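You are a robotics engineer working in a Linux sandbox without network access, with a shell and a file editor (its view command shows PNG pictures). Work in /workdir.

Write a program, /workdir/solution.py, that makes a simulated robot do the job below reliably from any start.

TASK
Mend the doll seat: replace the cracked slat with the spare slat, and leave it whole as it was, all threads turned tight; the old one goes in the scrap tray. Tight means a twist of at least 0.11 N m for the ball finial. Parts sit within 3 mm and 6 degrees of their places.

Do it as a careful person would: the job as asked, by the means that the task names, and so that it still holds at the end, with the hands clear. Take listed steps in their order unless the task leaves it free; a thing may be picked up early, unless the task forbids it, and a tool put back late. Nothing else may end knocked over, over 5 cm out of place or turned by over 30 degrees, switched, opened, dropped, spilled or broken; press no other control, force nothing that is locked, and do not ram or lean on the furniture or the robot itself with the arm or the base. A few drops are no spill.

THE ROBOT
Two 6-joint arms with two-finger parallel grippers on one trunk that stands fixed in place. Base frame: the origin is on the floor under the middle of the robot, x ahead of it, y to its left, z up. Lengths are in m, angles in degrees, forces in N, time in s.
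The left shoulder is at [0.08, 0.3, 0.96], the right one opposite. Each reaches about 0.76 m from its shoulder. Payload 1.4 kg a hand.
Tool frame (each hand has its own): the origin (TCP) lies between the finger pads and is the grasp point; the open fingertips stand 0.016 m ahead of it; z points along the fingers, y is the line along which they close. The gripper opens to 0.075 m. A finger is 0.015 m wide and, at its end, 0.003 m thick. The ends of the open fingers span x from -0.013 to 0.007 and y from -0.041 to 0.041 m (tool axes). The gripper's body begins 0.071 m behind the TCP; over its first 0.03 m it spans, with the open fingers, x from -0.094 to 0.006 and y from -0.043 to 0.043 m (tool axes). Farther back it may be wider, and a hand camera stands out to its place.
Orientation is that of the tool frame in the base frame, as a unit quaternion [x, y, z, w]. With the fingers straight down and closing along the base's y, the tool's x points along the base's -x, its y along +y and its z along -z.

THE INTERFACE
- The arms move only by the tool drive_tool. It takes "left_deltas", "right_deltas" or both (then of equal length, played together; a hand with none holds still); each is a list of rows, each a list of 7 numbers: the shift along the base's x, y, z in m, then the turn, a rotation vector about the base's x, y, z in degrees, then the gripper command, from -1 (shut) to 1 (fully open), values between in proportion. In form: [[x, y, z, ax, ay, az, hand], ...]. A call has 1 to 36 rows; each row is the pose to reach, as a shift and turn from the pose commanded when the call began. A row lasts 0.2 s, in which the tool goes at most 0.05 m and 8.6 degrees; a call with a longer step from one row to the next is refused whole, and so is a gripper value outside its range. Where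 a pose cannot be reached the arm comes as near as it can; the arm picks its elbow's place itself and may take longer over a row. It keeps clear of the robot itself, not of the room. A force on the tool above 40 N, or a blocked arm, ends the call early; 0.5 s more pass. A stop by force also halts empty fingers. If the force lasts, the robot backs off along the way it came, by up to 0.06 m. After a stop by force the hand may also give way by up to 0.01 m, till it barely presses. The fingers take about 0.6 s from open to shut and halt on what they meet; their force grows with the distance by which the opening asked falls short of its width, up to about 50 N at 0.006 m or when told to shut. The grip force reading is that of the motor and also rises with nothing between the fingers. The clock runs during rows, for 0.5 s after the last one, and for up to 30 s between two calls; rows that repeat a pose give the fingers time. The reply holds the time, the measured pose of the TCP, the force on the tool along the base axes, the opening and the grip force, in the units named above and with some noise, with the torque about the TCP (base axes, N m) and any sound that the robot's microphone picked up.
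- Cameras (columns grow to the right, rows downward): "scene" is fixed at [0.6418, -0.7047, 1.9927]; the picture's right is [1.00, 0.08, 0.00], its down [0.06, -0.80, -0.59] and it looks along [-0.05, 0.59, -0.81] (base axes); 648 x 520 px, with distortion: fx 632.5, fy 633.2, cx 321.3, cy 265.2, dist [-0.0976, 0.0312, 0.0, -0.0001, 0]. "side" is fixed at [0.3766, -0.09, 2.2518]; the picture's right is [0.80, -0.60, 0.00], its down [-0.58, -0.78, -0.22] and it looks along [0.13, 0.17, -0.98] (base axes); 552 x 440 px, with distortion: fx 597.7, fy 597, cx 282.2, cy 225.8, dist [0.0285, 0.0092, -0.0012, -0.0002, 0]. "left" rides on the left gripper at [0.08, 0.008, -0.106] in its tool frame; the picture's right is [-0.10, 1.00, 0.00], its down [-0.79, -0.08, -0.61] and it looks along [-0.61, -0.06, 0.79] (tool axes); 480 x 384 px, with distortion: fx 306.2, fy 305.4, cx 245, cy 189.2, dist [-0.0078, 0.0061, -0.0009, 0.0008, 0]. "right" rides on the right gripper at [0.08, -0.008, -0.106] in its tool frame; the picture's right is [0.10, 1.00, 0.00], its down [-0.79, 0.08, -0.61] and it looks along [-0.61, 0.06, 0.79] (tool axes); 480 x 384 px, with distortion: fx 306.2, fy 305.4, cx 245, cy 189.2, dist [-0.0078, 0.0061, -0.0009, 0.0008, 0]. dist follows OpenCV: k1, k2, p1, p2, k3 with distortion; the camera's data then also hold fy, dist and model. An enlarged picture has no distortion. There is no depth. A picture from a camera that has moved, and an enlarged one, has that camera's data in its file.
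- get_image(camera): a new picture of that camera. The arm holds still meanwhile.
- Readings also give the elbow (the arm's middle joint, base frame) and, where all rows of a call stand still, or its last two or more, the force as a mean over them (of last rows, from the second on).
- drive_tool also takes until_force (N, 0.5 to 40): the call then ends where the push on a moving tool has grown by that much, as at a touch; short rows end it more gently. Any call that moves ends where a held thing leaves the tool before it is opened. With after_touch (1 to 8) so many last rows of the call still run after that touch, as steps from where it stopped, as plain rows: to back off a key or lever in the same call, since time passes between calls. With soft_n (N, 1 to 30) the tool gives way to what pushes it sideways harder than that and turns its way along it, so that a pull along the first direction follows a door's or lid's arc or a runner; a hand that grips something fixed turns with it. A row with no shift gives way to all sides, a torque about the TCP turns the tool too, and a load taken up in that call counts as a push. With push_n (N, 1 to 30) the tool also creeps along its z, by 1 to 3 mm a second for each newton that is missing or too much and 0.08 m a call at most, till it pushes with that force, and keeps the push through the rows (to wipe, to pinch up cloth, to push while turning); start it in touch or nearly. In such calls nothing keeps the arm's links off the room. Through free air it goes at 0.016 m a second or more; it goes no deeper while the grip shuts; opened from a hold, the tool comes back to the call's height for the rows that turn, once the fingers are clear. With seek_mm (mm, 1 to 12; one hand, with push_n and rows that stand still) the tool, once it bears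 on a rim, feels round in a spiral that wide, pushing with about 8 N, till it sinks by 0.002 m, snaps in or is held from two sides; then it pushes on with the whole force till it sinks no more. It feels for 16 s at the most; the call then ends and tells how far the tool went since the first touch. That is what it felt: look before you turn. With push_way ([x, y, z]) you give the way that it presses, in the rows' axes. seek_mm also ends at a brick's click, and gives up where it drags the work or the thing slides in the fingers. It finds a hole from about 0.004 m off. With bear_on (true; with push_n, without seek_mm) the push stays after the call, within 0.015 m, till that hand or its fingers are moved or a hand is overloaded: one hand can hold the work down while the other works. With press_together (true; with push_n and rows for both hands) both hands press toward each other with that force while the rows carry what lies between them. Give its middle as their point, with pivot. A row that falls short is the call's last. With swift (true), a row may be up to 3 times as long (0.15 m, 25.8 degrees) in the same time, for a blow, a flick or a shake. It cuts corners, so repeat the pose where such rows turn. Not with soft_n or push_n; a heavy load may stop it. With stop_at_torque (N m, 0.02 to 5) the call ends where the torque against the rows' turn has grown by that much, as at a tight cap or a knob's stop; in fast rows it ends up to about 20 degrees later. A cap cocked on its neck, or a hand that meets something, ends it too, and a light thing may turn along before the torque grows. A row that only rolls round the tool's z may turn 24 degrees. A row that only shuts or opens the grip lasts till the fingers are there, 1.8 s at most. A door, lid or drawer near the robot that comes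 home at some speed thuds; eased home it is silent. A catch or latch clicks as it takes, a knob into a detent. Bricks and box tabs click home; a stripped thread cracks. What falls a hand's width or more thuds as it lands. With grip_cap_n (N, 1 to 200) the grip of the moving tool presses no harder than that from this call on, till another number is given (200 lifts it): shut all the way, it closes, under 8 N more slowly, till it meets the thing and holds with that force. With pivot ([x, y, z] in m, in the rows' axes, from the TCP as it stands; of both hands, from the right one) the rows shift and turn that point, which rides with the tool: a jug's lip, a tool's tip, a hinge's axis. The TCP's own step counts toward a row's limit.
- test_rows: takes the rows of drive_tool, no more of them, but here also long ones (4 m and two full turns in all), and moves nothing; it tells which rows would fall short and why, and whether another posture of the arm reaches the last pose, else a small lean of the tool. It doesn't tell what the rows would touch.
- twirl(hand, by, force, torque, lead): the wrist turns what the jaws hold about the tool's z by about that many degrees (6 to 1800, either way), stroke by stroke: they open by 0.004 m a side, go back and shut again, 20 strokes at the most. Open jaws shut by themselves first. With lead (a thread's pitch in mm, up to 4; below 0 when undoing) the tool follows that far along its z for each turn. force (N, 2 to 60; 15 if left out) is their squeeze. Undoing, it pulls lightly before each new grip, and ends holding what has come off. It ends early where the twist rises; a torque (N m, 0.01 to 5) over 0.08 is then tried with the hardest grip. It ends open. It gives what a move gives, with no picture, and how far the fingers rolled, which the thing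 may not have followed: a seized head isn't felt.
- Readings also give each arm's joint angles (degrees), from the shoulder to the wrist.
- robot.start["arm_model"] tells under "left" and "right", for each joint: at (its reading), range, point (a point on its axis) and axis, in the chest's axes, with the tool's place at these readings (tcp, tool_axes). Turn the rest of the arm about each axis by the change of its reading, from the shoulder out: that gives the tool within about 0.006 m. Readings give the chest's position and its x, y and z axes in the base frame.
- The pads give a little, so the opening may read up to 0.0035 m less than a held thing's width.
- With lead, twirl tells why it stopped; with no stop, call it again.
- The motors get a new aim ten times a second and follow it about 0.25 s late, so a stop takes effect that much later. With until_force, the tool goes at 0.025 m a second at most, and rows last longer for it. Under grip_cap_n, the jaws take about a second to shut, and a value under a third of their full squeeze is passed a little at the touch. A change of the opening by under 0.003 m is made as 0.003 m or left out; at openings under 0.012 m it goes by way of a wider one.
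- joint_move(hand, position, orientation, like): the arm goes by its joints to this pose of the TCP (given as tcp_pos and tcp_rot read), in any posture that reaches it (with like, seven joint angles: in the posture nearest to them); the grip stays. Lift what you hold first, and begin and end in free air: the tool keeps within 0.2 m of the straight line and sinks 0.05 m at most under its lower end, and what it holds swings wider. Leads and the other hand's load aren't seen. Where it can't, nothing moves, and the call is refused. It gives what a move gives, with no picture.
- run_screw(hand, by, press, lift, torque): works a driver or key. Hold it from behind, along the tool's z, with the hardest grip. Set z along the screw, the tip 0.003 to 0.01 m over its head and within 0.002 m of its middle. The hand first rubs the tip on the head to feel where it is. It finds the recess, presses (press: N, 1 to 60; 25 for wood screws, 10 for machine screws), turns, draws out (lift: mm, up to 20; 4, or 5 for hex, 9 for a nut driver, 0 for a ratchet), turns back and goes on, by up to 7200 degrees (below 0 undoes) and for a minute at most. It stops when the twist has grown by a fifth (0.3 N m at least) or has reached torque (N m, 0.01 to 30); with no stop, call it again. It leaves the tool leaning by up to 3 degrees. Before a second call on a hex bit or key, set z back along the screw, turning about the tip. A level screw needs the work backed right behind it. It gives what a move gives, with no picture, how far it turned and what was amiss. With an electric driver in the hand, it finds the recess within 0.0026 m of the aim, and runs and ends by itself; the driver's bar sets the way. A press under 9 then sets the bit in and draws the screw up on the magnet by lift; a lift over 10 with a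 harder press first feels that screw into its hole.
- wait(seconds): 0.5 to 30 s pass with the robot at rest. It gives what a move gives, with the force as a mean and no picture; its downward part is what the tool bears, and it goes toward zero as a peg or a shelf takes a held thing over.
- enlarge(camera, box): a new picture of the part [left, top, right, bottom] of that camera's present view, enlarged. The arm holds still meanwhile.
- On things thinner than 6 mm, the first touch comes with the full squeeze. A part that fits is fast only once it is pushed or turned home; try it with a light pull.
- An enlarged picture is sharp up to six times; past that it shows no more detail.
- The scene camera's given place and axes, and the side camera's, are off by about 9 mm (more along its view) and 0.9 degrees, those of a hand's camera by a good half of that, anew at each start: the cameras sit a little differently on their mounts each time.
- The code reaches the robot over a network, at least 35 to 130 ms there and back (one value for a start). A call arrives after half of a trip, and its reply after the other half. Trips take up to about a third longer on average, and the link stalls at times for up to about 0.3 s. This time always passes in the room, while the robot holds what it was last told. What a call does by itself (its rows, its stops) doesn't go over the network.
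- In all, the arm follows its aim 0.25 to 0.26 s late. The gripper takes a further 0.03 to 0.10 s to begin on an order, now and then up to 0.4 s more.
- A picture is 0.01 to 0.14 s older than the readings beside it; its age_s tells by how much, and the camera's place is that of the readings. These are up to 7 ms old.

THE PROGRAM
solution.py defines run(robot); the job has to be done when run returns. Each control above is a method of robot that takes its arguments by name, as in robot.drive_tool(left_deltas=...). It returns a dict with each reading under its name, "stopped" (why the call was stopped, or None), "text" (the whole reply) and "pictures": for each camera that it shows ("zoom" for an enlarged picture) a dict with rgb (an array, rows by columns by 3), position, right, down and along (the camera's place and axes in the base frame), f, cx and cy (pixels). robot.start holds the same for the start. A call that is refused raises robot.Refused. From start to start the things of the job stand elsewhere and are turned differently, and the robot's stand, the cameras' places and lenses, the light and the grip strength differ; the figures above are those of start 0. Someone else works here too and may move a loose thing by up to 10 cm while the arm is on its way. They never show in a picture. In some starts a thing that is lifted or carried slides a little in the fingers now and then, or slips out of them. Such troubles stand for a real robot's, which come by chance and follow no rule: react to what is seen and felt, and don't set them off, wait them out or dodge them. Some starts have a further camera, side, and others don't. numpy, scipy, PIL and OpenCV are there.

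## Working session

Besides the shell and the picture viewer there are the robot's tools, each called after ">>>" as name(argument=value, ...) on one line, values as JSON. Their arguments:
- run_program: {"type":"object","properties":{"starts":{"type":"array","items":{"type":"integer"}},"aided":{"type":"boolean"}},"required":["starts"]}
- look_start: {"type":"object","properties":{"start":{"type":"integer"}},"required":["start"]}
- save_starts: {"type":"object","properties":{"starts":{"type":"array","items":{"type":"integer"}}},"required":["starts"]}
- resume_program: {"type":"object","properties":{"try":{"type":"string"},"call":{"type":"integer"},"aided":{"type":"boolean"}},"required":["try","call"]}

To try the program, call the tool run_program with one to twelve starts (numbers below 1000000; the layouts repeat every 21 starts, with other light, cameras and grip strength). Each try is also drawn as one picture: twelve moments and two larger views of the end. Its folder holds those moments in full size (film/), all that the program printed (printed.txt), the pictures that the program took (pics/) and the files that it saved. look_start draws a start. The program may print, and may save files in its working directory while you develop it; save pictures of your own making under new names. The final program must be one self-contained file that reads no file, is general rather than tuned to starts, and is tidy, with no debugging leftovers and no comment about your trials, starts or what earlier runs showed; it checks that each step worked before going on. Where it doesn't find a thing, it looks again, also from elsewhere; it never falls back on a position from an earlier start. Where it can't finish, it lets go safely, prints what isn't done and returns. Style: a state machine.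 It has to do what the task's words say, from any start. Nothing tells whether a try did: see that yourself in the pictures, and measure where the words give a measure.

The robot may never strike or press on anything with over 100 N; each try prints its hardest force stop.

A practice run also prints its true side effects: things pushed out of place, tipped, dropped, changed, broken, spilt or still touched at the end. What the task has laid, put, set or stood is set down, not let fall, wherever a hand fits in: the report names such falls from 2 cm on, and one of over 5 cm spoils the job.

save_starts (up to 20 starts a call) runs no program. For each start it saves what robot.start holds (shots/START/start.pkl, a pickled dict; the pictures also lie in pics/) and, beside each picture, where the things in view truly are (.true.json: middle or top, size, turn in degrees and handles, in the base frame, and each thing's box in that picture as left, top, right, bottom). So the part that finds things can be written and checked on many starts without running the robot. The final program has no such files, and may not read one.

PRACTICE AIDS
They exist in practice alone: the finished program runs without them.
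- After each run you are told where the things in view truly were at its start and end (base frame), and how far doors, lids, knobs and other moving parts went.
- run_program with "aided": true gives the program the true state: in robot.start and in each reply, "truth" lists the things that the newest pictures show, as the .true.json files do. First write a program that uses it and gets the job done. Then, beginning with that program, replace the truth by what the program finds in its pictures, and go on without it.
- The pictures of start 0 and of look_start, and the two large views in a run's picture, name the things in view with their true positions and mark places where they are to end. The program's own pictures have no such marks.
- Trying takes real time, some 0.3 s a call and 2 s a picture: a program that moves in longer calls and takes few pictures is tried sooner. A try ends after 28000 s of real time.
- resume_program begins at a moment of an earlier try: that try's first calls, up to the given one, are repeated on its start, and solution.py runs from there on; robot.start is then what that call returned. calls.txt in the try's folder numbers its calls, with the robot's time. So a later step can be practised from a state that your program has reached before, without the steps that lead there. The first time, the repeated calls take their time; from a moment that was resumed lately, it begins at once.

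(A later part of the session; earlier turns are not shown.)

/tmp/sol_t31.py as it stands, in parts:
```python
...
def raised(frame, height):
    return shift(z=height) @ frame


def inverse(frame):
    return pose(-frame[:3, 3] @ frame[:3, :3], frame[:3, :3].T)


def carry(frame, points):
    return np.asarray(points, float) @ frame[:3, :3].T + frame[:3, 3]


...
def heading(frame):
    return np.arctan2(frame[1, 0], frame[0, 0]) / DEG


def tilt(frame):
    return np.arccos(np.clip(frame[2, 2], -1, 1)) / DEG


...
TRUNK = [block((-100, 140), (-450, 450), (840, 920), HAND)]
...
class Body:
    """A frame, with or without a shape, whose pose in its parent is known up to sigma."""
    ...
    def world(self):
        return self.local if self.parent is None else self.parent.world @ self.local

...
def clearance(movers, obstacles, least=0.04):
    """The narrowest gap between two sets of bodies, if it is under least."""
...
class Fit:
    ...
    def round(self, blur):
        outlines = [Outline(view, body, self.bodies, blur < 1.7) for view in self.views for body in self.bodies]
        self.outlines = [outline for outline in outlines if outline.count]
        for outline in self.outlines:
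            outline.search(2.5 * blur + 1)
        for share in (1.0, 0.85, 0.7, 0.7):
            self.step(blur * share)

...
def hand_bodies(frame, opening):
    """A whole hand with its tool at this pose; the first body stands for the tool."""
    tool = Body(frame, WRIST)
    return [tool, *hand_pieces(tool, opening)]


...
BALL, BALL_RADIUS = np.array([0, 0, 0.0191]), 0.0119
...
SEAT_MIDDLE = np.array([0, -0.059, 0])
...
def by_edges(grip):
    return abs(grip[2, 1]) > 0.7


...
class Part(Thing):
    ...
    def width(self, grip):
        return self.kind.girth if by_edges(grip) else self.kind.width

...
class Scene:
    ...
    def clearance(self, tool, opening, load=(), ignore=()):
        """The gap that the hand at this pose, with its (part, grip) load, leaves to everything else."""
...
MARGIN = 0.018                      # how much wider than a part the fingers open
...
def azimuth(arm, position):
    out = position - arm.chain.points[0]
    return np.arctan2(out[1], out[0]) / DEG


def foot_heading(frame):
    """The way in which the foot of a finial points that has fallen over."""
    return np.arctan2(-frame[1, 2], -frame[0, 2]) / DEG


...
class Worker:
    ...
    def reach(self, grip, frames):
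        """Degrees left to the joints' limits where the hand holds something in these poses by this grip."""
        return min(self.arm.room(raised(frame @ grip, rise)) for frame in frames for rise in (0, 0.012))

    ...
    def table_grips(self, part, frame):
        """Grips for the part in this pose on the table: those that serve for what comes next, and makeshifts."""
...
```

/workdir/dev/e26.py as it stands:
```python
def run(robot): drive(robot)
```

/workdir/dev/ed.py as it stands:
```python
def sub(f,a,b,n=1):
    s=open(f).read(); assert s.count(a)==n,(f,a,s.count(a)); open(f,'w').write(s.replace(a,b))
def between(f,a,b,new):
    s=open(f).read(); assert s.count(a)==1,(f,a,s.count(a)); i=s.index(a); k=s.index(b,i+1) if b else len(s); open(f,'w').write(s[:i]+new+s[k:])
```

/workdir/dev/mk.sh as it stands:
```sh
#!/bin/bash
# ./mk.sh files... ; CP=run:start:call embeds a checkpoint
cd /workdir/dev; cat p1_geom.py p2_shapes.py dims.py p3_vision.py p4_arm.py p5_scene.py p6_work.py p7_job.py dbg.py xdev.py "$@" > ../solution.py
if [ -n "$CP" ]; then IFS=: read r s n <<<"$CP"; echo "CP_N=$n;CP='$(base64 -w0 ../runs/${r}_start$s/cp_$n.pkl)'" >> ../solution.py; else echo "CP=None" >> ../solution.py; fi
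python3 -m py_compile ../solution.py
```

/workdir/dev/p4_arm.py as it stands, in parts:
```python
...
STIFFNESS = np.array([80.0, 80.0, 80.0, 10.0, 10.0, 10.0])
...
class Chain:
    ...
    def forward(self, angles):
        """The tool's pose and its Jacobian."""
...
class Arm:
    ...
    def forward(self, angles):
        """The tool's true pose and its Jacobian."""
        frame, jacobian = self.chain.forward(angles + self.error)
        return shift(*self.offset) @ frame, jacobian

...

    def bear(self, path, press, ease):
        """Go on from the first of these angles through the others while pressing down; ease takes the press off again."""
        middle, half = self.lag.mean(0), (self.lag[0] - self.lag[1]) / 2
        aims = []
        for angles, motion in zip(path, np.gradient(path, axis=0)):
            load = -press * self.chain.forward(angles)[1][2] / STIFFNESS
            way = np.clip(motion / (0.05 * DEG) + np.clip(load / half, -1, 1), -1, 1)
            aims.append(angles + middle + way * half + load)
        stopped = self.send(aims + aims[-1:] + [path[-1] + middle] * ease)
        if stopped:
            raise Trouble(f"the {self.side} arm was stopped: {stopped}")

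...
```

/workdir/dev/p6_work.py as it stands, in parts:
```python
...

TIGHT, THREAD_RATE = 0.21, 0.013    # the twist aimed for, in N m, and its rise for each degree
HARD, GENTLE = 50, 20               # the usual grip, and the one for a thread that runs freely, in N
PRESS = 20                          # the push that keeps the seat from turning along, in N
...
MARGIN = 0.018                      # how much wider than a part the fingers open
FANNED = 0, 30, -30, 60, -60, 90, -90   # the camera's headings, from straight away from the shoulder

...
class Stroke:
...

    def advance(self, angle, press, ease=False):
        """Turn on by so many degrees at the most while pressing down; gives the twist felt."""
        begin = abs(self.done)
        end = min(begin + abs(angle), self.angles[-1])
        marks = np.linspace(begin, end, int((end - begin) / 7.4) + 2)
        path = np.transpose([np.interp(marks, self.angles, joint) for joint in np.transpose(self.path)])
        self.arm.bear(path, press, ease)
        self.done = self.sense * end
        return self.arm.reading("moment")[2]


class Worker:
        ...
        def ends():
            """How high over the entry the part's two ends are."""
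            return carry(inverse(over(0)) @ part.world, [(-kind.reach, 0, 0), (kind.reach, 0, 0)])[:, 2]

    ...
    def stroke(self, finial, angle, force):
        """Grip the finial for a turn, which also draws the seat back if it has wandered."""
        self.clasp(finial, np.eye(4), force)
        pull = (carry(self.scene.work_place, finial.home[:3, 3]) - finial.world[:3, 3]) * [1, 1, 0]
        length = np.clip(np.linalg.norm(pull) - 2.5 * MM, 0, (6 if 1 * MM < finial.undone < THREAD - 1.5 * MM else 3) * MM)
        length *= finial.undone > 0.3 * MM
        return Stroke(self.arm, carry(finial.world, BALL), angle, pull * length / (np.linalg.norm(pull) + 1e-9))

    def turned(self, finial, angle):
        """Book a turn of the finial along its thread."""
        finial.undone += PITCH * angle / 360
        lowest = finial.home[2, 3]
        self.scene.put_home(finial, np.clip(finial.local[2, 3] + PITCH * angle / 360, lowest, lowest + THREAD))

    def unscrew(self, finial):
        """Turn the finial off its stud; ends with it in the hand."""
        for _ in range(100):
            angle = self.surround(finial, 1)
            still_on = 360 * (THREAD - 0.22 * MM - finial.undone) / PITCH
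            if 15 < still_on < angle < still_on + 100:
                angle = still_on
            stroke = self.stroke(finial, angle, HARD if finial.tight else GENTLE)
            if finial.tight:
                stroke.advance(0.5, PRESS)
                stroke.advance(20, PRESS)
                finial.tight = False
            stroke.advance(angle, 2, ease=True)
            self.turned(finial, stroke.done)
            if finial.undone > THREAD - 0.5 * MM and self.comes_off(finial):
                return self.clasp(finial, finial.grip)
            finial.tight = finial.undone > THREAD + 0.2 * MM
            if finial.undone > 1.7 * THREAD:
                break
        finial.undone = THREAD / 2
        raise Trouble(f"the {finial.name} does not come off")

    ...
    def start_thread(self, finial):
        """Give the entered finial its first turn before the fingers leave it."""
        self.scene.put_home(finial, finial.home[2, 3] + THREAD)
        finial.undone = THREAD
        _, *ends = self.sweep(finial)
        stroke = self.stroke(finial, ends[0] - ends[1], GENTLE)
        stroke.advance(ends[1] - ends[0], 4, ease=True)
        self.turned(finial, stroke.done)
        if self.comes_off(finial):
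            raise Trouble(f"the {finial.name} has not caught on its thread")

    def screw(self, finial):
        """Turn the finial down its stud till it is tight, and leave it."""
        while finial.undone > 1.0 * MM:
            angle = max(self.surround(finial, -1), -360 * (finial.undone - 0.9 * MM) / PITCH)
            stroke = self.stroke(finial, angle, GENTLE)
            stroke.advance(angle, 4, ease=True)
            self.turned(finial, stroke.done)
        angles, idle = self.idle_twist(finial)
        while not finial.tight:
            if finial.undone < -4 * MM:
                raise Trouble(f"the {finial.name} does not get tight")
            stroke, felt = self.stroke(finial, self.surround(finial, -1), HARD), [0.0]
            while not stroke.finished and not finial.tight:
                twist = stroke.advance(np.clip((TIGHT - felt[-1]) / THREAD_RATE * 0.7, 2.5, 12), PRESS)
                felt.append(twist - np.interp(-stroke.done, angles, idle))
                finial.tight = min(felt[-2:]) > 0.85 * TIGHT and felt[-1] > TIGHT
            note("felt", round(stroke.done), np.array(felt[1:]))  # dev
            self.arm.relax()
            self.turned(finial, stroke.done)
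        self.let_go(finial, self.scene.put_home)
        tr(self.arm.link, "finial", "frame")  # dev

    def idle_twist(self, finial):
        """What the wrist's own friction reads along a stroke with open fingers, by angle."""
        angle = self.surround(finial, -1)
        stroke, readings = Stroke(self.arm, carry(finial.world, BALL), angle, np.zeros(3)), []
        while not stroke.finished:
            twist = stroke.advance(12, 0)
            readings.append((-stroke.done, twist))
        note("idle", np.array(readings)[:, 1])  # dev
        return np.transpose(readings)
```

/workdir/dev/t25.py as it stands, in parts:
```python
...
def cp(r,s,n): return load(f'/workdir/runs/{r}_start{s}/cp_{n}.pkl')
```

```bash
cd /workdir/dev; cp -r . ../bak13 2>/dev/null; cat > ch5.py <<'E'
from ed import *
sub('p4_arm.py','''    def bear(self, path, press, ease):
        """Go on from the first of these angles through the others while pressing down; ease takes the press off again."""''','''    def bear(self, path, force, ease):
        """Go on from the first of these angles through the others while exerting a force; ease takes it off again."""''')
sub('p4_arm.py','load = -press * self.chain.forward(angles)[1][2] / STIFFNESS','load = force @ self.chain.forward(angles)[1][:3] / STIFFNESS')
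sub('p6_work.py','''    def advance(self, angle, press, ease=False):
        """Turn on by so many degrees at the most while pressing down; gives the twist felt."""''','''    def advance(self, angle, force, ease=False):
        """Turn on by so many degrees at the most while pressing with this force; gives the twist felt."""''')
sub('p6_work.py','self.arm.bear(path, press, ease)','self.arm.bear(path, force, ease)')
sub('p6_work.py','''    def turned(self, finial, angle):''','''    def steadying(self, finial):
        """The push on a finial that keeps the seat from turning along: down, and inward so that all legs bear."""
        inward = (carry(self.scene.seat.world, SEAT_MIDDLE) - finial.world[:3, 3]) * [1, 1, 0]
        return PRESS * (DOWN + 0.15 * inward / np.linalg.norm(inward))

    def turned(self, finial, angle):''')
sub('p6_work.py','''                stroke.advance(0.5, PRESS)
                stroke.advance(20, PRESS)
''','''                stroke.advance(0.5, self.steadying(finial))
                stroke.advance(20, self.steadying(finial))
''')
sub('p6_work.py','stroke.advance(angle, 2, ease=True)','stroke.advance(angle, 2 * DOWN, ease=True)')
sub('p6_work.py','stroke.advance(ends[1] - ends[0], 4, ease=True)','stroke.advance(ends[1] - ends[0], 4 * DOWN, ease=True)')
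sub('p6_work.py','stroke.advance(angle, 4, ease=True)','stroke.advance(angle, 4 * DOWN, ease=True)')
sub('p6_work.py','2.5, 12), PRESS)','2.5, 12), self.steadying(finial))')
sub('p6_work.py','stroke.advance(12, 0)','stroke.advance(12, np.zeros(3))')
sub('p6_work.py','FANNED = ','DOWN = np.array([0.0, 0.0, -1.0])\nFANNED = ')
E
python3 ch5.py; grep -n "PRESS\|DOWN\b" p*.py | head -20; CP=063:36:1169 ./mk.sh e26.py
```

```text
p5_scene.py:10:UPSIDE_DOWN = shift(z=0.034) @ turn(x=180)
p6_work.py:7:PRESS = 20                          # the push that keeps the seat from turning along, in N
p6_work.py:10:DOWN = np.array([0.0, 0.0, -1.0])
p6_work.py:453:        rests = np.eye(4), UPSIDE_DOWN, slat.kind.lying, slat.kind.lying @ turn(z=180)
p6_work.py:685:        return PRESS * (DOWN + 0.15 * inward / np.linalg.norm(inward))
p6_work.py:705:            stroke.advance(angle, 2 * DOWN, ease=True)
p6_work.py:741:        stroke.advance(ends[1] - ends[0], 4 * DOWN, ease=True)
p6_work.py:751:            stroke.advance(angle, 4 * DOWN, ease=True)
```

>>> resume_program(try="063_start36", call=1169, aided=true)

```text
start 36: the program ran to its end; ended at 2244 s after 352 calls; force stops 0; side effects: none; picture: runs/065_start36/film.png
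truly, at the start (base frame, m): doll seat frame middle [0.485, 0.122, 0.815], turned -7.0 degrees; spare slat middle [0.275, 0.286, 0.746], turned -52.0 degrees; back slat middle [0.493, 0.18, 0.835], turned -7.0 degrees; back slat middle [0.493, 0.18, 0.869], turned -7.0 degrees; top rail middle [0.493, 0.18, 0.903], turned -7.0 degrees; ball finial middle [0.421, 0.189, 0.916], turned -7.0 degrees; ball finial middle [0.564, 0.171, 0.916], turned -7.0 degrees; cracked slat middle [0.493, 0.18, 0.801], turned -7.0 degrees; scrap top [0.76, -0.163, 0.724], turned -45.0 degrees; slat stand middle [0.298, 0.304, 0.73], turned -52.0 degrees; scrap tray middle [0.76, -0.163, 0.737], turned -45.0 degrees
truly, at the end (base frame, m): doll seat frame middle [0.49, 0.133, 0.815], turned -11.0 degrees; spare slat middle [0.501, 0.191, 0.801], turned -11.0 degrees; back slat middle [0.501, 0.191, 0.835], turned -11.0 degrees; back slat middle [0.501, 0.191, 0.869], turned -11.0 degrees; top rail middle [0.501, 0.19, 0.903], turned -10.0 degrees; ball finial middle [0.43, 0.204, 0.916], turned 101.0 degrees; ball finial middle [0.572, 0.177, 0.916], turned 14.0 degrees; cracked slat middle [0.775, -0.172, 0.728], turned 97.0 degrees; scrap top [0.757, -0.163, 0.724], turned -44.0 degrees; slat stand middle [0.298, 0.304, 0.73], turned -52.0 degrees
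Done: the seat is mended.
```

```bash
cd /workdir/runs; grep -v "look#\|align" 065_start36/log.txt | grep -A3 -B2 "felt\|idle" | cut -c1-220; ls 065_start36 | grep -v "^f0\|^f1\|cp_"; grep -i "finial\|thread" 065_start36/*.txt | grep -v log.txt | head
```

```text
1822 height 181.98 0.9 36 90
      truth ('doll se', 487, 133, 815, -10.0, 0) ('ball fi', 291, 413, 744, 63.0, 0) ('ball fi', 568, 179, 917, -21.0, 0)
1833 idle [0.09 0.08 0.14 0.11 0.15 0.13 0.13 0.08]
1838 height 181.88 0.9 36 90
      truth ('doll se', 487, 133, 815, -10.0, 0) ('ball fi', 291, 413, 744, 63.0, 0) ('ball fi', 568, 179, 917, -21.0, 0)
1852 felt -90 [ 0.03  0.1   0.04  0.    0.07 -0.01 -0.02 -0.01  0.03]
1858 height 181.63 0.65 36 90
      truth ('doll se', 487, 132, 815, -10.0, 0) ('ball fi', 291, 413, 744, 63.0, 0) ('ball fi', 568, 178, 916, -110.0, 0)
1873 felt -90 [ 0.04  0.06  0.03 -0.    0.02 -0.02 -0.04 -0.05  0.04]
1879 height 181.5 0.4 36 90
      truth ('doll se', 487, 133, 815, -10.0, 0) ('ball fi', 291, 413, 744, 63.0, 0) ('ball fi', 568, 179, 916, 161.0, 0)
1894 felt -90 [ 0.05  0.06  0.02  0.02  0.03  0.   -0.   -0.02  0.02]
1900 height 181.21 0.15 36 90
      truth ('doll se', 488, 133, 815, -10.0, 0) ('ball fi', 291, 413, 744, 63.0, 0) ('ball fi', 569, 178, 916, 71.0, 0)
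1912 felt -57 [0.03 0.07 0.05 0.03 0.11 0.19 0.2  0.28]
      truth ('doll se', 488, 133, 815, -10.0, 0) ('ball fi', 291, 413, 744, 63.0, 0) ('ball fi', 569, 178, 916, 14.0, 0)
## cp 1345 fetch right finial t=1916.8
1917 fetch by left [-0.3  -0.96 26.1   0.    0.   72.79]
--
2137 height 181.63 0.91 0 170
      truth ('doll se', 490, 133, 815, -11.0, 0) ('ball fi', 430, 205, 917, 63.0, 0) ('ball fi', 572, 177, 916, 14.0, 0)
2158 idle [0.08 0.04 0.07 0.07 0.06 0.12 0.08 0.1  0.08 0.03 0.06 0.06 0.1  0.1  0.07]
2165 height 181.63 0.91 0 170
      truth ('doll se', 490, 133, 815, -11.0, 0) ('ball fi', 430, 205, 917, 63.0, 0) ('ball fi', 572, 177, 916, 14.0, 0)
2193 felt -170 [ 0.03  0.07  0.1   0.07  0.07  0.07  0.07  0.05  0.    0.03  0.03  0.03  0.06  0.05  0.06  0.    0.03 -0.01 -0.01]
2202 height 181.23 0.43 0 170
      truth ('doll se', 490, 133, 815, -11.0, 0) ('ball fi', 431, 204, 916, -103.0, 0) ('ball fi', 572, 177, 916, 14.0, 0)
2227 felt -155 [ 0.04  0.08  0.06  0.1   0.03  0.08  0.05  0.04 -0.02  0.    0.04  0.02  0.04  0.07  0.    0.09  0.19  0.21]
      truth ('doll se', 490, 133, 815, -11.0, 0) ('ball fi', 430, 204, 916, 101.0, 0) ('ball fi', 572, 177, 916, 14.0, 0)
## cp 1514 inspect  t=2231.4
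2238 inspect [('spare ', 144, 148, -0.55), ('middle', 141, 141, -0.42), ('top sl', 72, 72, 0.41), ('top ra', 74, 74, 0.23), ('left f', 0, 0, 0.0), ('right ', 52, 56, 0.97)]
calls.txt
film
film.png
log.txt
pics
printed.txt
solution.py
```

```bash
cd /workdir/dev; sed -i 's/^TIGHT, THREAD_RATE = 0.21,/TIGHT, THREAD_RATE = 0.23,/' p6_work.py; grep -n "## cp 11[39]\|## cp 12\|TROUBLE" ../runs/063_start38/log.txt; CP=063:38:1195 ./mk.sh e26.py
```

```text
631:TROUBLE 1678.4 fetch Missing('the left finial is not between the fingers') ['fetch', 'take', 'close_on', 'clasp']
632:## cp 1134 recover  t=1678.4
634:## cp 1195 shots t=1780.9
637:## cp 1195 fetch left finial t=1780.9
638:## cp 1211 views t=1836.1
641:TROUBLE 1836.1 fetch Trouble('the left finial is out of reach') ['fetch']
642:## cp 1211 recover  t=1836.1
643:## cp 1219 fetch left finial t=1879.8
644:TROUBLE 1879.8 fetch Trouble('the left finial is out of reach') ['fetch']
645:## cp 1219 recover  t=1879.8
646:## cp 1227 fetch left finial t=1892.7
647:TROUBLE 1892.7 fetch Trouble('the left finial is out of reach') ['fetch']
648:## cp 1227 recover  t=1892.7
649:## cp 1235 fetch left finial t=1905.4
650:TROUBLE 1905.4 fetch Trouble('the left finial is out of reach') ['fetch']
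651:## cp 1235 recover  t=1905.4
652:## cp 1267 end t=1954.1
```

>>> resume_program(try="063_start38", call=1195, aided=true)

```text
start 38: the program ran to its end; ended at 1926 s after 76 calls; force stops 0; side effects: none; picture: runs/066_start38/film.png
truly, at the start (base frame, m): doll seat frame middle [0.468, 0.306, 0.815], turned -86.0 degrees; spare slat middle [0.21, 0.453, 0.746], turned -46.0 degrees; back slat middle [0.527, 0.311, 0.835], turned -86.0 degrees; back slat middle [0.527, 0.311, 0.869], turned -86.0 degrees; top rail middle [0.527, 0.311, 0.903], turned -86.0 degrees; ball finial middle [0.521, 0.382, 0.916], turned -86.0 degrees; ball finial middle [0.532, 0.239, 0.916], turned -86.0 degrees; cracked slat middle [0.527, 0.311, 0.801], turned -86.0 degrees; scrap top [0.654, 0.015, 0.724], turned -67.0 degrees; slat stand middle [0.231, 0.474, 0.73], turned -46.0 degrees; scrap tray middle [0.654, 0.015, 0.737], turned -67.0 degrees
truly, at the end (base frame, m): doll seat frame middle [0.443, 0.305, 0.815], turned -67.0 degrees; spare slat middle [0.497, 0.328, 0.801], turned 113.0 degrees; back slat middle [0.497, 0.328, 0.835], turned -67.0 degrees; back slat middle [0.497, 0.328, 0.869], turned -67.0 degrees; top rail middle [0.497, 0.328, 0.903], turned -67.0 degrees; ball finial middle [0.341, 0.457, 0.744], turned -28.0 degrees; ball finial middle [0.247, 0.459, 0.741], turned 45.0 degrees; cracked slat middle [0.661, 0.024, 0.728], turned -47.0 degrees; scrap top [0.651, 0.015, 0.724], turned -68.0 degrees; slat stand middle [0.231, 0.476, 0.73], turned -46.0 degrees
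fetch: the left finial is out of reach
fetch: the left finial is out of reach
fetch: the left finial is out of reach
fetch: the left finial is out of reach
Not done: the right finial is not in its place; the left finial is not in its place; the right finial is not tight; the left finial is not tight; the seat is not back where it stood
```

```bash
cd /workdir/dev; cat ../runs/066_start38/log.txt | cut -c1-200; cat t25.py; ls ../runs/066_start38/ | head -30; cat p5_scene.py
```

```text
## cp 1195 fetch left finial t=1780.9
## cp 1211 views t=1806.1
1806 find left finial 87 90 3 [233. 478. 741.] 88 23
      truth ('ball fi', 341, 457, 744, -28.0, 0) ('ball fi', 247, 459, 741, 45.0, 90)
   REPLY 1212 left hand would fall short row 4 (row 4: the arm would meet the robot's body; short by 0.017 m and 0.0 degrees; no clear posture reaches the last pose from here; it does with the tool tu
TROUBLE 1806.1 fetch Trouble('the left finial is out of reach') ['fetch']
## cp 1212 recover  t=1806.1
## cp 1220 fetch left finial t=1850.5
   REPLY 1221 left hand would fall short row 4 (row 4: the arm would meet the robot's body; short by 0.016 m and 0.0 degrees; no clear posture reaches the last pose from here; it does with the tool tu
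TROUBLE 1850.5 fetch Trouble('the left finial is out of reach') ['fetch']
## cp 1221 recover  t=1850.5
## cp 1229 fetch left finial t=1863.8
   REPLY 1230 left hand would fall short row 4 (row 4: the arm would meet the robot's body; short by 0.016 m and 0.0 degrees; no clear posture reaches the last pose from here; it does with the tool tu
TROUBLE 1863.8 fetch Trouble('the left finial is out of reach') ['fetch']
## cp 1230 recover  t=1863.8
## cp 1238 fetch left finial t=1876.7
   REPLY 1239 left hand would fall short row 4 (row 4: the arm would meet the robot's body; short by 0.016 m and 0.0 degrees; no clear posture reaches the last pose from here; it does with the tool tu
TROUBLE 1876.7 fetch Trouble('the left finial is out of reach') ['fetch']
## cp 1239 recover  t=1876.7
## cp 1271 end t=1925.5
{'drive_tool': [49, 59.7], 'test_rows': [7, 18.9], 'joint_move': [17, 9.2], 'get_image': [3, 2.1]}
import pickle,io,sys
exec(open('/workdir/solution.py').read())
def load(f):
    class U(pickle.Unpickler):
        def persistent_load(s,k): return None if k=='robot' else globals()[k]
        def find_class(s,m,n): return globals()[n] if n in globals() and not m.startswith(('numpy','builtins','copyreg')) else super().find_class(m,n)
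    return patch(U(open(f,'rb')).load())
if __name__=='__main__':
  import glob
  for r in sys.argv[1:]:
    for f in sorted(glob.glob(f'../runs/{r}/cp_*.pkl'),key=lambda f:int(f.split('_')[-1][:-4])):
        a=load(f).left.arm;print(f[-14:],a.kick.ravel(),(a.lag/DEG).ravel())
def cp(r,s,n): return load(f'/workdir/runs/{r}_start{s}/cp_{n}.pkl')
calls.txt
cp_1195.pkl
cp_1211.pkl
cp_1212.pkl
cp_1220.pkl
cp_1221.pkl
cp_1229.pkl
cp_1230.pkl
cp_1238.pkl
cp_1239.pkl
cp_1271.pkl
film
film.png
log.txt
pics
printed.txt
solution.py
views_1211.pkl


# ---------------------------------------------------------------- the things on the table

PITCH, THREAD = 1.0 * MM, 6.1 * MM
BALL, BALL_RADIUS = np.array([0, 0, 0.0191]), 0.0119
STAND_TOP, RIDGE_TOP, PLATE_TOP, POST_TOP, STUD_TOP = 0.009, 0.021, 0.064, 0.166, 0.189
SEAT_TOP = TABLE + 0.211
SEAT_MIDDLE = np.array([0, -0.059, 0])
UPSIDE_DOWN = shift(z=0.034) @ turn(x=180)

SEATED, PARKED, HELD, SCRAPPED = "seated", "parked", "held", "scrapped"
STANDING, LYING = spread(2, 2, 0.2, 0.5, 0.2, 2), spread(2, 2, 2, 2, 2, 2)
GRIPPED, SLIDING = spread(1, 0.5, 1, 1, 1.5, 1), spread(2, 0.5, 2, 1, 3, 1)


def top_grips(*choices):
    """Grips on a bar's faces from either end, each given by mm back from the middle, mm up from the foot, and pitch."""
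    return [turn(z=sense) @ shift(-back * MM, 0, up * MM) @ fingers_down(0, pitch)
            for back, up, pitch in choices for sense in (0, 180)]


def under_grips(*choices):
    """The like from below, for the hand that takes a bar over from the other."""
    return [turn(x=180) @ grip for grip in top_grips(*[(-ahead, -up, pitch) for ahead, up, pitch in choices])]


def edge_grips(middle, thickness):
    """Grips across the edges of a bar that lies on its face; those with its foot to their right come first."""
    tips = shift(0, thickness / 2 - 4.5 * MM, middle) @ turn(x=90)
    return [turn(z=sense) @ tips @ fingers_down(yaw, pitch) @ shift(z=-0.0165)
            for yaw in (0, 180) for pitch in (0, 15, 30) for sense in (0, 180)]


def ball_grip(yaw, pitch, depth=0.009):
    """A grip on a finial with the fingertips this far past the middle of its ball."""
    return shift(*BALL) @ fingers_down(yaw, pitch) @ shift(0.001, 0, depth - 0.016)


def about_ball(middle, rest):
    """The pose of a finial that is turned like this frame and has the middle of its ball at this point."""
    return pose(middle, rest[:3, :3]) @ shift(*-BALL)


def directions(step):
    """Frames whose z axes point all ways, about this many degrees apart."""
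    return [turn(z=yaw) @ turn(y=lean) for lean in range(0, 181, step)
            for yaw in np.linspace(0, 360, int(360 / step * np.sin(lean * DEG)) + 1, endpoint=False)]


@dataclass(eq=False)
class Kind:
    """What the parts of one sort have in common."""

    shape: list
    width: float            # between the pads, held by its faces
    girth: float            # the same, held by its edges
    lying: np.ndarray       # its pose on a surface when it has fallen over
    entry: float            # the height on the seat at which it engages
    reach: float            # from its middle to where it engages
    offsets: list = ()      # in mm, away from the camera and to its left: where to try in turn
    lead: np.ndarray = None     # how it is cocked on its way in
    grips: list = ()
    under: list = ()
    edges: list = ()


SLATS = Kind(back_slat(), width=0.008, girth=0.0208, lying=shift(z=0.004) @ turn(x=90) @ shift(z=-0.017),
             entry=POST_TOP, reach=0.062,
             offsets=[(0, 0), (0, 0), (0, 0.5), (0, -0.5), (0, 0), (0, 0.9), (0, -0.9)],
             lead=shift(-1 * MM, 0, 3 * MM) @ turn(y=2.6),
             grips=top_grips((22, 29, 15), (16, 31, 20), (22, 32.5, 15), (16, 33, 20), (12, 33, 30), (20, 32, 0)),
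             under=under_grips((35, 10, 20), (45, 10, 0), (-35, 10, 20)), edges=edge_grips(0.019, 0.008))
RAILS = Kind(top_rail(), width=0.022, girth=0.033, lying=shift(z=0.011) @ turn(x=90) @ shift(z=-0.0165),
             entry=STUD_TOP, reach=0.072,
             offsets=[(0, 0), (-1, 0), (1, 0), (0, 0.8), (0, -0.8), (0, 0), (-2, 0), (2, 0)], lead=np.eye(4),
             grips=top_grips((35, 19.5, 10), (35, 19.5, 20), (30, 19.5, 30)),
             under=under_grips((40, 0, 10), (50, 0, 0), (-40, 0, 20)), edges=edge_grips(0.0165, 0.022))
FINIALS = Kind(ball_finial(), width=0.0238, girth=0.031, lying=shift(z=BALL_RADIUS) @ turn(y=77) @ shift(*-BALL),
               entry=STUD_TOP, reach=0.0)
END_GRIPS = top_grips((0, 32, 0), (-20, 32, 0), (-40, 32, 0), (-40, 33, -6), (-46, 32, -3), (-40, 33, -12),
                      (-45, 33, -24), (-45, 33, -36))
SEAT_GRIPS = top_grips((2, 20, 10), (2, 20, 20), (2, 20, 0))


def upright(frame):
    return tilt(frame) < 30


def by_edges(grip):
    return abs(grip[2, 1]) > 0.7


class Missing(Trouble):
    """A thing is not where it was."""

    def __init__(self, thing, where="to be seen"):
        super().__init__(f"the {thing.name} is not {where}")
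        self.thing = thing


class Thing(Body):
    """Something that stands on the table."""

    def __init__(self, name, shape, local, sigma=None):
        super().__init__(local, shape, sigma=sigma)
        self.name, self.status, self.known = name, PARKED, False
        self.last_seen, self.stray = np.zeros(2), np.inf

    def may_be_at(self, points):
        """Whether the thing, while it is lost, can have got to these points."""
        return np.linalg.norm(points[..., :2] - self.last_seen, axis=-1) < self.stray


class Part(Thing):
    """A piece that comes off the seat."""

    def __init__(self, name, kind, home):
        super().__init__(name, kind.shape, home)
        self.kind, self.home = kind, home
        self.undone, self.tight = 0.0, True
        self.unsure = False     # whether it takes a close look to tell how it lies

    @property
    def homes(self):
        """Its place in the seat, one and the other way round."""
        return self.home, self.home @ turn(z=180)

    @property
    def at_home(self):
        return self.status == SEATED and abs(self.local[2, 3] - self.home[2, 3]) < 3 * MM

    @property
    def landmark(self):
        """What has to show in a picture for the part's place to be sure."""
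        return self.parent if self.status == SEATED else self

    @property
    def grip(self):
        """The tool's pose on the part while it is held."""
        return inverse(self.local)

    def width(self, grip):
        return self.kind.girth if by_edges(grip) else self.kind.width

    def course(self, home):
        """The two ends of its way in or out, given the lower one."""
        return [home, raised(home, STUD_TOP - self.home[2, 3])]

    def hang(self, status, parent, sigma):
        """Leave the part where it is, but let it go with another body from now on."""
        self.status, self.known = status, True
        self.place(self.world if parent is None else inverse(parent.world) @ self.world, parent, sigma)


class Scene:
    """Where everything is, kept up to date from the hands' cameras."""

    def __init__(self, arms):
        self.arms = arms
        self.seat = Thing("seat", FRAME, on_table(0, 0), spread(3, 3, 0.1, 0.1, 0.1, 2))
        self.stand = Thing("slat stand", STAND, on_table(0, 0), spread(1, 1, 0.1, 0.1, 0.1, 0.5))
        self.tray = Thing("scrap tray", TRAY, on_table(0, 0), spread(3, 3, 0.1, 0.1, 0.1, 1.5))
        self.slats = [Part(f"{name} slat", SLATS, shift(z=PLATE_TOP + 0.034 * level))
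                      for level, name in enumerate(("lowest", "middle", "top"))]
        self.rail = Part("top rail", RAILS, shift(z=POST_TOP))
        self.finials = [Part(f"{name} finial", FINIALS, shift(x, 0, 0.180))
                        for name, x in (("right", -0.072), ("left", 0.072))]
        for part in (*self.slats, self.rail, *self.finials):
            self.put_home(part)
        self.spare = Part("spare slat", SLATS, self.slats[0].home)
        self.parts = [*self.slats, self.rail, *self.finials, self.spare]
        self.work_place = None
        self.leeway = 0.0       # how much of the generous room that is kept round the forearm may be given up

    @property
    def things(self):
        """Everything whose place is known, but for what has been scrapped."""
        return [thing for thing in (self.seat, self.stand, self.tray, *self.parts)
                if thing.known and getattr(thing.parent, "known", True) and thing.status != SCRAPPED]

    @property
    def lost(self):
        return [thing for thing in (self.stand, self.seat, self.tray, *self.parts) if not thing.known]

    def group(self, root):
        return [root] + [part for part in self.parts if part.parent is root]

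    def held(self, arm):
        return [part for part in self.parts if part.parent is arm.body]

    def on_seat(self, part):
        return inverse(self.seat.world) @ part.world

    def engaged(self, part):
        """Whether the part is in its grooves or on its studs."""
        frame = self.on_seat(part)
        inline = np.linalg.norm(frame[:2, 3] - part.home[:2, 3]) < 0.02 and upright(frame)
        return inline and -5 * MM < frame[2, 3] - part.home[2, 3] and frame[2, 3] < STUD_TOP + 3 * MM

    def put_home(self, part, height=None):
        """Note that the part is in the seat: in its place, or at this height over it."""
        part.status, part.known = SEATED, True
        local = part.home if height is None else raised(part.home, height - part.home[2, 3])
        rise = 2.0 if part.kind is FINIALS else 0.5
        part.place(local, self.seat, spread(0.3, 0.3, rise, 0.3, 0.3, 0.3))

    def on_stand(self, frame):
        x, y = carry(inverse(self.stand.world), frame[:3, 3])[:2]
        return abs(x) < 0.11 and abs(y) < 0.14

    def put_aside(self, part):
        """Note that the part stands or lies where it is."""
        frame, on_stand = part.world, self.on_stand(part.world)
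        level = on_table(*frame[:2, 3], heading(frame)) @ shift(z=STAND_TOP * on_stand)
        stands = upright(frame) and abs(frame[2, 3] - level[2, 3]) < 0.012
        if stands:
            part.place(level)
        part.hang(PARKED, self.stand if on_stand else None, STANDING if stands else LYING)
        part.unsure = part.kind is FINIALS and not stands

    def lose(self, thing):
        """Note that the thing has to be looked for: near its last place, and farther afield each time."""
        if not thing.known:
            thing.stray += 0.07
            return
        for arm in self.arms:
            arm.body.place(arm.tool)
        if thing in self.parts:
            thing.hang(PARKED, None, LYING)
        thing.known, thing.last_seen, thing.stray = False, thing.world[:2, 3], 0.2

    def clearance(self, tool, opening, load=(), ignore=()):
        """The gap that the hand at this pose, with its (part, grip) load, leaves to everything else."""
        pieces = hand_bodies(tool, opening)
        lowest = min(carry(piece.world, solid.points)[:, 2].min() for piece in pieces for solid in piece.shape)
        skipped = [part for part, _ in load] + list(ignore)
        pieces += [Body(inverse(grip), part.shape, pieces[0]) for part, grip in load]
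        others = [thing for thing in self.things if thing not in skipped] + [Body(self.stand.world, OFF_TABLE)]
        return min(0.04 if lowest > TABLE - 2 * MM else lowest - TABLE,
                   clearance(pieces, [Body(np.eye(4), TRUNK), *others]),
                   clearance([Body(tool, FOREARM)], others) + self.leeway)

    # ---- keeping track

    @staticmethod
    def best_fit(trials, bodies, target, enough=2.0, rate=None):
        """Run trials, each of which sets up and gives a fit, and keep the one that suits the target best."""
        before, best = [(body, body.local) for body in bodies], None
        for trial in trials:
            for body, local in before:
                body.local = local
            fit = trial()
            found, expected = fit.support(*target)
            score = rate(found, expected) if rate else fit.score(target) + 0.3 * fit.score()
            if best is None or score > best[0]:
                best = score, fit, found, expected, [body.local for body in bodies]
            if found >= enough * expected and best[1] is fit:
                break
        for body, local in zip(bodies, best[4]):
            body.local = local
        return best[1:4]

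    def look(self, arm, target, details=(), blur=8.0, loose=None):
        """Fit the hand and the things to a new picture, and to enlargements round (body, point, zoom) details.

        A loose part is one that may have swivelled between the pads."""
        shot, things, hand = arm.shoot(), self.things, arm.body
        for other in self.arms:
            other.body.sigma = None
        edge_on = target.status == HELD     # a bar that is held out shows where it is, but hardly how it is turned
        hand.place(arm.tool, sigma=spread(5, 5, 5, 0.1, 0.1, 0.1) if edge_on else arm.uncertainty())
        for thing in things:
            if thing.status == PARKED:
                thing.expected = thing.local
        views, bodies = [shot.view(hand)], things + [hand]
        for other in self.arms:
            views[0].screens += [] if other is arm else hand_bodies(other.tool, other.opening)
        before = [body.local for body in bodies]

        def trial(x, y, width):
            hand.local = hand.expected @ shift(x, y)
            return Fit(views, things, width)

        def swivel(gripped, angle):
            loose.place(shift(z=0.008) @ turn(y=angle) @ shift(z=-0.008) @ gripped, hand, SLIDING)
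            return Fit(views, things, 5.0)

        starts = [(0, 0, blur), (0, 0, 4.0), (0, 0, 24.0)]
        starts += [(0.012 * x, 0.012 * y, 10.0) for x, y in ((0, 1), (0, -1), (1, 0), (-1, 0))]
        fit, found, expected = self.best_fit([partial(trial, *start) for start in starts], bodies,
                                             self.group(target), 0.75)
        if expected >= 12 and found < 0.45 * expected:
            show(fit, self, arm)  # dev
            for body, local in zip(bodies, before):
                body.local = local
            raise Missing(target)
        if loose:
            self.best_fit([partial(swivel, loose.local, angle) for angle in (0, 6, -6, 12, -12, 20, -20)], bodies, [loose])
            loose.expected = loose.local
        if details:
            boxes = [views[0].box(carry(body.world, point), zoom) for body, point, zoom in details]
            fit = Fit(views + [arm.shoot(box).view(hand) for box in boxes], things, 5.0)
        arm.believe(hand.world, shot.angles)
        if target is self.seat:
            self.recentre(arm, shot.angles)
        show(fit, self, arm)  # dev
        return fit

    def orient(self, finial, fit):
        """If the held finial does not suit these pictures, find which way it points."""
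        found, expected = fit.support(finial)
        if found >= 0.65 * expected:
            return
        hand, gripped = finial.parent, finial.local

        def trial(rest):
            finial.place(about_ball(carry(gripped, BALL), gripped @ rest), hand, spread(3, 3, 3, 10, 10, 1))
            return Fit(fit.views, [finial], 9.0)

        hand.sigma = None
        _, best, out_of = self.best_fit([partial(trial, rest) for rest in directions(30)], [finial], [finial])
        note("orient", found, expected, best, out_of, mmdeg(gap(gripped, finial.local)))  # dev
        finial.place(finial.local if best / out_of > found / expected + 0.15 else gripped, hand, GRIPPED)

    def recentre(self, arm, angles):
        """The hand and the seat can drift together unseen: draw both a little toward where the joints have the hand."""
        hand = arm.body.world
        arm.forget(0.15)
        x, y, *_, yaw = gap(hand, arm.forward(angles)[0])
        move = shift(*hand[:2, 3] + (x, y)) @ turn(z=yaw / DEG) @ shift(*-hand[:2, 3])
        arm.body.local, self.seat.local = move @ hand, move @ self.seat.local
        arm.believe(arm.body.world, angles)

    def apart(self, part, fit):
        """The held part's pose on the seat by these pictures, allowing that the seat may have been lifted along."""
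        seat, hand = self.seat, part.parent
        before = [(body, body.local, body.sigma) for body in (*self.group(seat), hand, part)]
        seat.place(seat.local, sigma=spread(6, 6, 6, 4, 4, 3))
        hand.sigma = None
        Fit(fit.views, self.group(seat) + [part], 10.0)
        result = self.on_seat(part)
        for body, local, sigma in before:
            body.local, body.sigma = local, sigma
        return result

    # ---- searching

    def views(self, shots):
        """These pictures, each hung on a tool of its own that carries what the hand holds."""
        views = [shot.view(shot.tool()) for shot in shots]
        for shot, view in zip(shots, views):
            view.screens += [Body(part.local, part.shape, view.camera.parent) for part in self.held(shot.arm)]
        return views

    def resting(self):
        return [thing for thing in self.things if thing.status != HELD]

    def fits_in(self, part, frame):
        """Whether nothing else takes up the room that the part would need in this pose."""
        others = [other for other in self.resting() if other is not part] + [Body(self.seat.world, UNDER_SEAT)]
        lowest = min(carry(frame, solid.points)[:, 2].min() for solid in part.shape)
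        return lowest > TABLE - 6 * MM and clearance([Body(frame, part.shape)], others) > -4 * MM

    def settle(self, root, views, options, sigma, least, share):
        """Try a thing at these (pose, view) options; gives the best fit, if enough of the thing's edges show in it."""
        group, usual, small = self.group(root), root.sigma, root in self.parts
        shown = group + self.resting()
        bodies = shown + [view.camera.parent for view in views]
        before = [body.local for body in bodies]

        def trial(frame, view):
            root.place(frame, sigma=sigma)
            fit = Fit([view], shown, 8.0 if small else 16.0)
            if not small:
                return fit
            return Fit([other for other in views if other is view or other.shows(root.world[:3, 3])], shown, 9.0)

        def rate(found, expected):
            return found - 0.7 * expected if found >= least and self.fits_in(root, root.world) else -np.inf

        trials = [partial(trial, *option) for option in options]
        fit, found, expected = self.best_fit(trials, bodies, group, rate=rate if small else None)
        note("find", root.name, found, expected, len(fit.views), (root.world[:3, 3] * 1e3).round(), round(tilt(root.world)), round(heading(root.world)))  # dev
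        root.known = found >= max(least, share * expected) and (not small or self.fits_in(root, root.world))
        if not root.known:
            for body, local in zip(bodies, before):
                body.local = local
        root.place(root.local, sigma=usual)
        return fit if root.known else None

    def likely(self, root, views, rests, count):
        """The (pose, view) options that suit the colours best, for a thing that rests like one of these frames."""
        options, others, last = [], self.resting(), root.local
        for root.local in rests:
            options += [(*guess, view) for view in views
                        for guess in guesses(view, root, self.group(root), others, root.may_be_at, 3)]
        root.local = last
        taken = Body(self.seat.world, UNDER_SEAT if self.seat.known else ())
        options = [option for option in options if clearance([Body(option[1], root.shape)], [taken]) > -6 * MM]
        return [option[1:] for option in sorted(options, key=lambda option: -option[0])[:count]]

    def find(self, thing, shots):
        """Search these pictures for the seat, the stand or the tray; tells whether it is there."""
        views = self.views(shots)
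        options = self.likely(thing, views, [on_table(0, 0)], 8)
        fit = self.settle(thing, views, options, spread(25, 25, 0.1, 0.1, 0.1, 12), 50, 0.6)
        if fit:
            shot = shots[views.index(fit.views[0])]
            shot.arm.believe(fit.views[0].camera.parent.world, shot.angles)
        return thing.known

    def find_part(self, part, shots):
        """Search these pictures for a part that is back in the seat, or stands or lies somewhere."""
        views = self.views(shots)
        if self.find_in_seat(part, views):
            return True
        if part.kind is FINIALS:
            options = self.ball_options(part, views)
        else:
            floors = [on_table(0, 0) @ shift(z=height) for height in (0, STAND_TOP, RIDGE_TOP, PLATE_TOP)]
            options = self.likely(part, views, floors[:2], 4)
            options += self.likely(part, views, [floor @ part.kind.lying for floor in floors[:1] + floors[2:]], 8)
        if options and self.settle(part, views, options, spread(8, 8, 8, 8, 8, 8), 20, 0.65):
            self.put_aside(part)
            part.unsure = part.kind is FINIALS
        return part.known

    def find_in_seat(self, part, views):
        home = self.seat.world @ part.home
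        taken = any(other.status == SEATED and other.home is part.home for other in self.parts)
        if taken or not part.may_be_at(home[:3, 3]):
            return False
        rises = [THREAD, THREAD / 3] if part.kind is FINIALS else [0, part.kind.entry - part.home[2, 3]]
        nearest = min(views, key=lambda view: np.linalg.norm(view.project(home[:3, 3]) - view.middle))
        options = [(raised(home, rise), nearest) for rise in rises]
        if self.settle(part, views, options, spread(1, 1, 4, 1, 2, 1), 20, 0.7):
            self.put_home(part, max(part.home[2, 3], self.on_seat(part)[2, 3]))
            if part.kind is FINIALS:
                part.undone, part.tight = min(part.local[2, 3] - part.home[2, 3], THREAD), False
        return part.known

    def ball_options(self, finial, views):
        """(pose, view) options for a finial that stands or lies where these pictures show something round."""
        balls = [(*guess, view) for view in views for floor in (STAND_TOP / 2, PLATE_TOP) for guess
                 in ball_guesses(view, self.resting(), BALL_RADIUS, TABLE + floor + BALL_RADIUS, finial.may_be_at, 2)]
        distinct = []
        for score, ball, view in sorted(balls, key=lambda ball: -ball[0]):
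            if score > 0 and all(np.linalg.norm(ball - other) > 0.025 for other, _ in distinct):
                distinct.append((ball, view))
        rests = [np.eye(4), turn(y=180)]
        rests += [turn(z=yaw) @ turn(y=lean) for lean, step in ((77, 45), (130, 90)) for yaw in range(0, 360, step)]
        return [(about_ball(ball, rest), view) for ball, view in distinct[:3] for rest in rests]

    def adjust(self, shots, blur):
        """Make the arms' errors and the places of the large things agree with all these pictures."""
        roots, sightings = [thing for thing in (self.seat, self.stand, self.tray) if thing.known], []
        for shot in shots:
            tool, before = shot.tool(), [(thing, thing.local) for thing in self.things]
            fit = Fit([shot.view(tool)], self.things, blur)
            for root in roots:
                found, expected = fit.support(*self.group(root))
                if found >= max(40, 0.65 * expected):
                    sightings.append((shot, root, inverse(root.world) @ tool.world))
            for thing, local in before:
                thing.local = local
        arms, frames = list(dict.fromkeys(shot.arm for shot in shots)), [root.local for root in roots]

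        def misfit(values):
            errors, moves = values[:9 * len(arms)].reshape(-1, 9), values[9 * len(arms):].reshape(-1, 3)
            for arm, error in zip(arms, errors):
                error = arm.likely_errors @ error
                arm.error, arm.offset = error[:6], error[6:]
            for root, frame, (x, y, yaw) in zip(roots, frames, moves):
                root.local = frame @ shift(0.03 * x, 0.03 * y) @ turn(z=6 * yaw)
            return np.concatenate([values] + [gap(shot.arm.forward(shot.angles)[0], root.world @ tool)
                                              / spread(3, 3, 3, 0.6, 0.6, 0.6) for shot, root, tool in sightings])

        unknowns = np.zeros(9 * len(arms) + 3 * len(roots))
        result = least_squares(misfit, unknowns, loss="soft_l1", f_scale=2, max_nfev=12)
        misfit(result.x)
        covariance = np.linalg.inv(result.jac.T @ result.jac)
        for at, arm in zip(range(0, 99, 9), arms):
            arm.doubt = arm.likely_errors @ covariance[at:at + 9, at:at + 9] @ arm.likely_errors.T
            arm.usual = arm.error, arm.offset
        note("adjust", len(sightings), round(result.cost, 1))  # dev
```

```bash
cd /workdir/dev; grep "REPLY 1212" ../runs/066_start38/log.txt; cat > t62.py <<'E'
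exec(open('t25.py').read().split("if __name__")[0])
j=cp('066',38,1212);sc=j.scene;w=j.left;p=sc.finials[1]
F=p.world;L=inverse(sc.stand.world)@F
print(p.name,(L[:3,3]*1e3).round(),carry(L,BALL)*1e3,tilt(F),foot_heading(F),foot_heading(L),azimuth(w.arm,F[:3,3]),np.linalg.norm((F[:3,3]-w.arm.chain.points[0])[:2]))
g,m=w.table_grips(p,F)
for k,grip in enumerate(g+m):
    T=F@grip
    r=w.reach(grip,[F,raised(F,.03)])
    if r>0:
        hand=hand_bodies(T,p.width(grip)+MARGIN)
        print(k,by_edges(grip),round(tilt(T)),round(heading(T)),round(r),round(1e3*sc.clearance(T,p.width(grip)+MARGIN,ignore=[p]),1),'stand',round(1e3*clearance(hand,[sc.stand]),1),'trunk',round(1e3*clearance(hand,[Body(np.eye(4),TRUNK)]),1))
E
python3 t62.py
```

```text
   REPLY 1212 left hand would fall short row 4 (row 4: the arm would meet the robot's body; short by 0.017 m and 0.0 degrees; no clear posture reaches the last pose from here; it does with the tool turned by [-15.0, 0.0, 0.0] degrees about tTraceback (most recent call last):
  File "/workdir/dev/t62.py", line 2, in <module>
    j=cp('066',38,1212);sc=j.scene;w=j.left;p=sc.finials[1]
      ^^
NameError: name 'cp' is not defined. Did you mean: 'np'?
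```

```bash
cd /workdir/dev; sed -i "1s/.*/from t25 import */" t62.py; python3 t62.py
```

```text
left finial [ 8. -0. 21.] [27.02 -0.24 21.5 ] 87.88441236605178 135.22402817326366 -179.5098163743239 45.834309891471406 0.24840652391074294
2 False 136 -65 19 -3.7 stand -3.7 trunk 40.0
3 False 144 -45 4 -11.5 stand -3.3 trunk 34.0
4 False 145 135 49 -3.3 stand -3.3 trunk 40.0
6 False 144 -65 27 -3.7 stand -3.7 trunk 40.0
7 False 145 115 35 -3.6 stand -3.6 trunk 40.0
8 False 145 155 38 -8.4 stand -3.7 trunk 40.0
10 False 136 -85 17 -2.9 stand -2.9 trunk 40.0
12 False 144 -85 19 -3.6 stand -3.6 trunk 40.0
13 False 145 95 20 -3.9 stand -3.9 trunk 40.0
14 False 145 175 29 -3.4 stand -3.4 trunk 40.0
15 False 160 -45 18 -3.3 stand -3.3 trunk 30.8
16 False 160 135 40 -3.3 stand -3.3 trunk 40.0
18 False 160 -65 29 -3.9 stand -3.9 trunk 40.0
19 False 160 115 30 -3.5 stand -3.5 trunk 40.0
20 False 160 155 49 -3.9 stand -3.9 trunk 31.0
22 False 160 -85 26 -2.8 stand -2.8 trunk 40.0
23 False 160 95 16 -3.3 stand -3.3 trunk 40.0
24 False 160 175 43 -3.4 stand -3.4 trunk 32.7
25 False 180 -45 32 -3.4 stand -3.4 trunk 22.4
26 False 180 -25 14 -3.8 stand -3.8 trunk 10.4
27 False 180 -65 35 -3.9 stand -3.9 trunk 29.9
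29 False 180 -85 38 -3.7 stand -3.7 trunk 40.0
30 False 180 135 33 -3.4 stand -3.4 trunk 40.0
31 False 180 115 23 -3.8 stand -3.8 trunk 40.0
32 False 180 155 37 -3.8 stand -3.8 trunk 24.2
33 False 180 95 2 -3.3 stand -3.3 trunk 40.0
34 False 180 175 39 -3.8 stand -3.8 trunk -2.4
36 False 160 175 24 -3.0 stand -3.0 trunk -2.6
37 False 160 -5 6 -36.9 stand -3.1 trunk -36.9
38 False 160 -85 45 -3.6 stand -3.6 trunk 40.0
39 False 160 115 6 -3.8 stand -3.8 trunk 34.8
40 False 160 155 28 -3.9 stand -3.9 trunk 20.0
41 False 160 -25 26 -4.8 stand -3.7 trunk -4.8
42 False 160 -65 47 -3.7 stand -3.7 trunk 40.0
43 False 160 135 27 -3.4 stand -3.4 trunk 28.9
44 False 160 -45 37 -3.3 stand -3.3 trunk 23.0
45 False 145 -5 14 -36.9 stand -3.8 trunk -36.9
46 False 145 -85 32 -3.5 stand -3.5 trunk 40.0
48 False 144 175 16 -25.3 stand -3.4 trunk -25.3
50 False 136 175 13 -35.3 stand -2.6 trunk -35.3
52 False 144 155 25 -3.9 stand -3.9 trunk -1.6
53 False 145 -25 30 -3.3 stand -3.3 trunk 5.5
54 False 145 -65 42 -3.9 stand -3.9 trunk 40.0
55 False 145 -45 44 -3.4 stand -3.4 trunk 30.5
56 False 144 135 13 -3.4 stand -3.4 trunk 14.9
58 False 136 155 26 -5.7 stand -3.9 trunk -5.7
59 False 136 135 4 -3.4 stand -3.4 trunk 17.3
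61 True 180 -135 42 5.8 stand 5.8 trunk 8.7
63 True 165 -135 26 -14.6 stand 4.0 trunk -14.6
65 True 150 -135 10 -1.9 stand 2.7 trunk -1.9
67 True 180 -115 41 -0.0 stand -0.0 trunk 26.8
69 True 165 -115 26 -0.1 stand -0.1 trunk 16.8
71 True 150 -115 12 0.3 stand 0.3 trunk 15.3
73 True 180 -155 42 -3.9 stand -0.0 trunk -3.9
75 True 165 -155 26 -17.9 stand 0.3 trunk -17.9
77 True 150 -155 12 -10.2 stand 0.3 trunk -10.2
```

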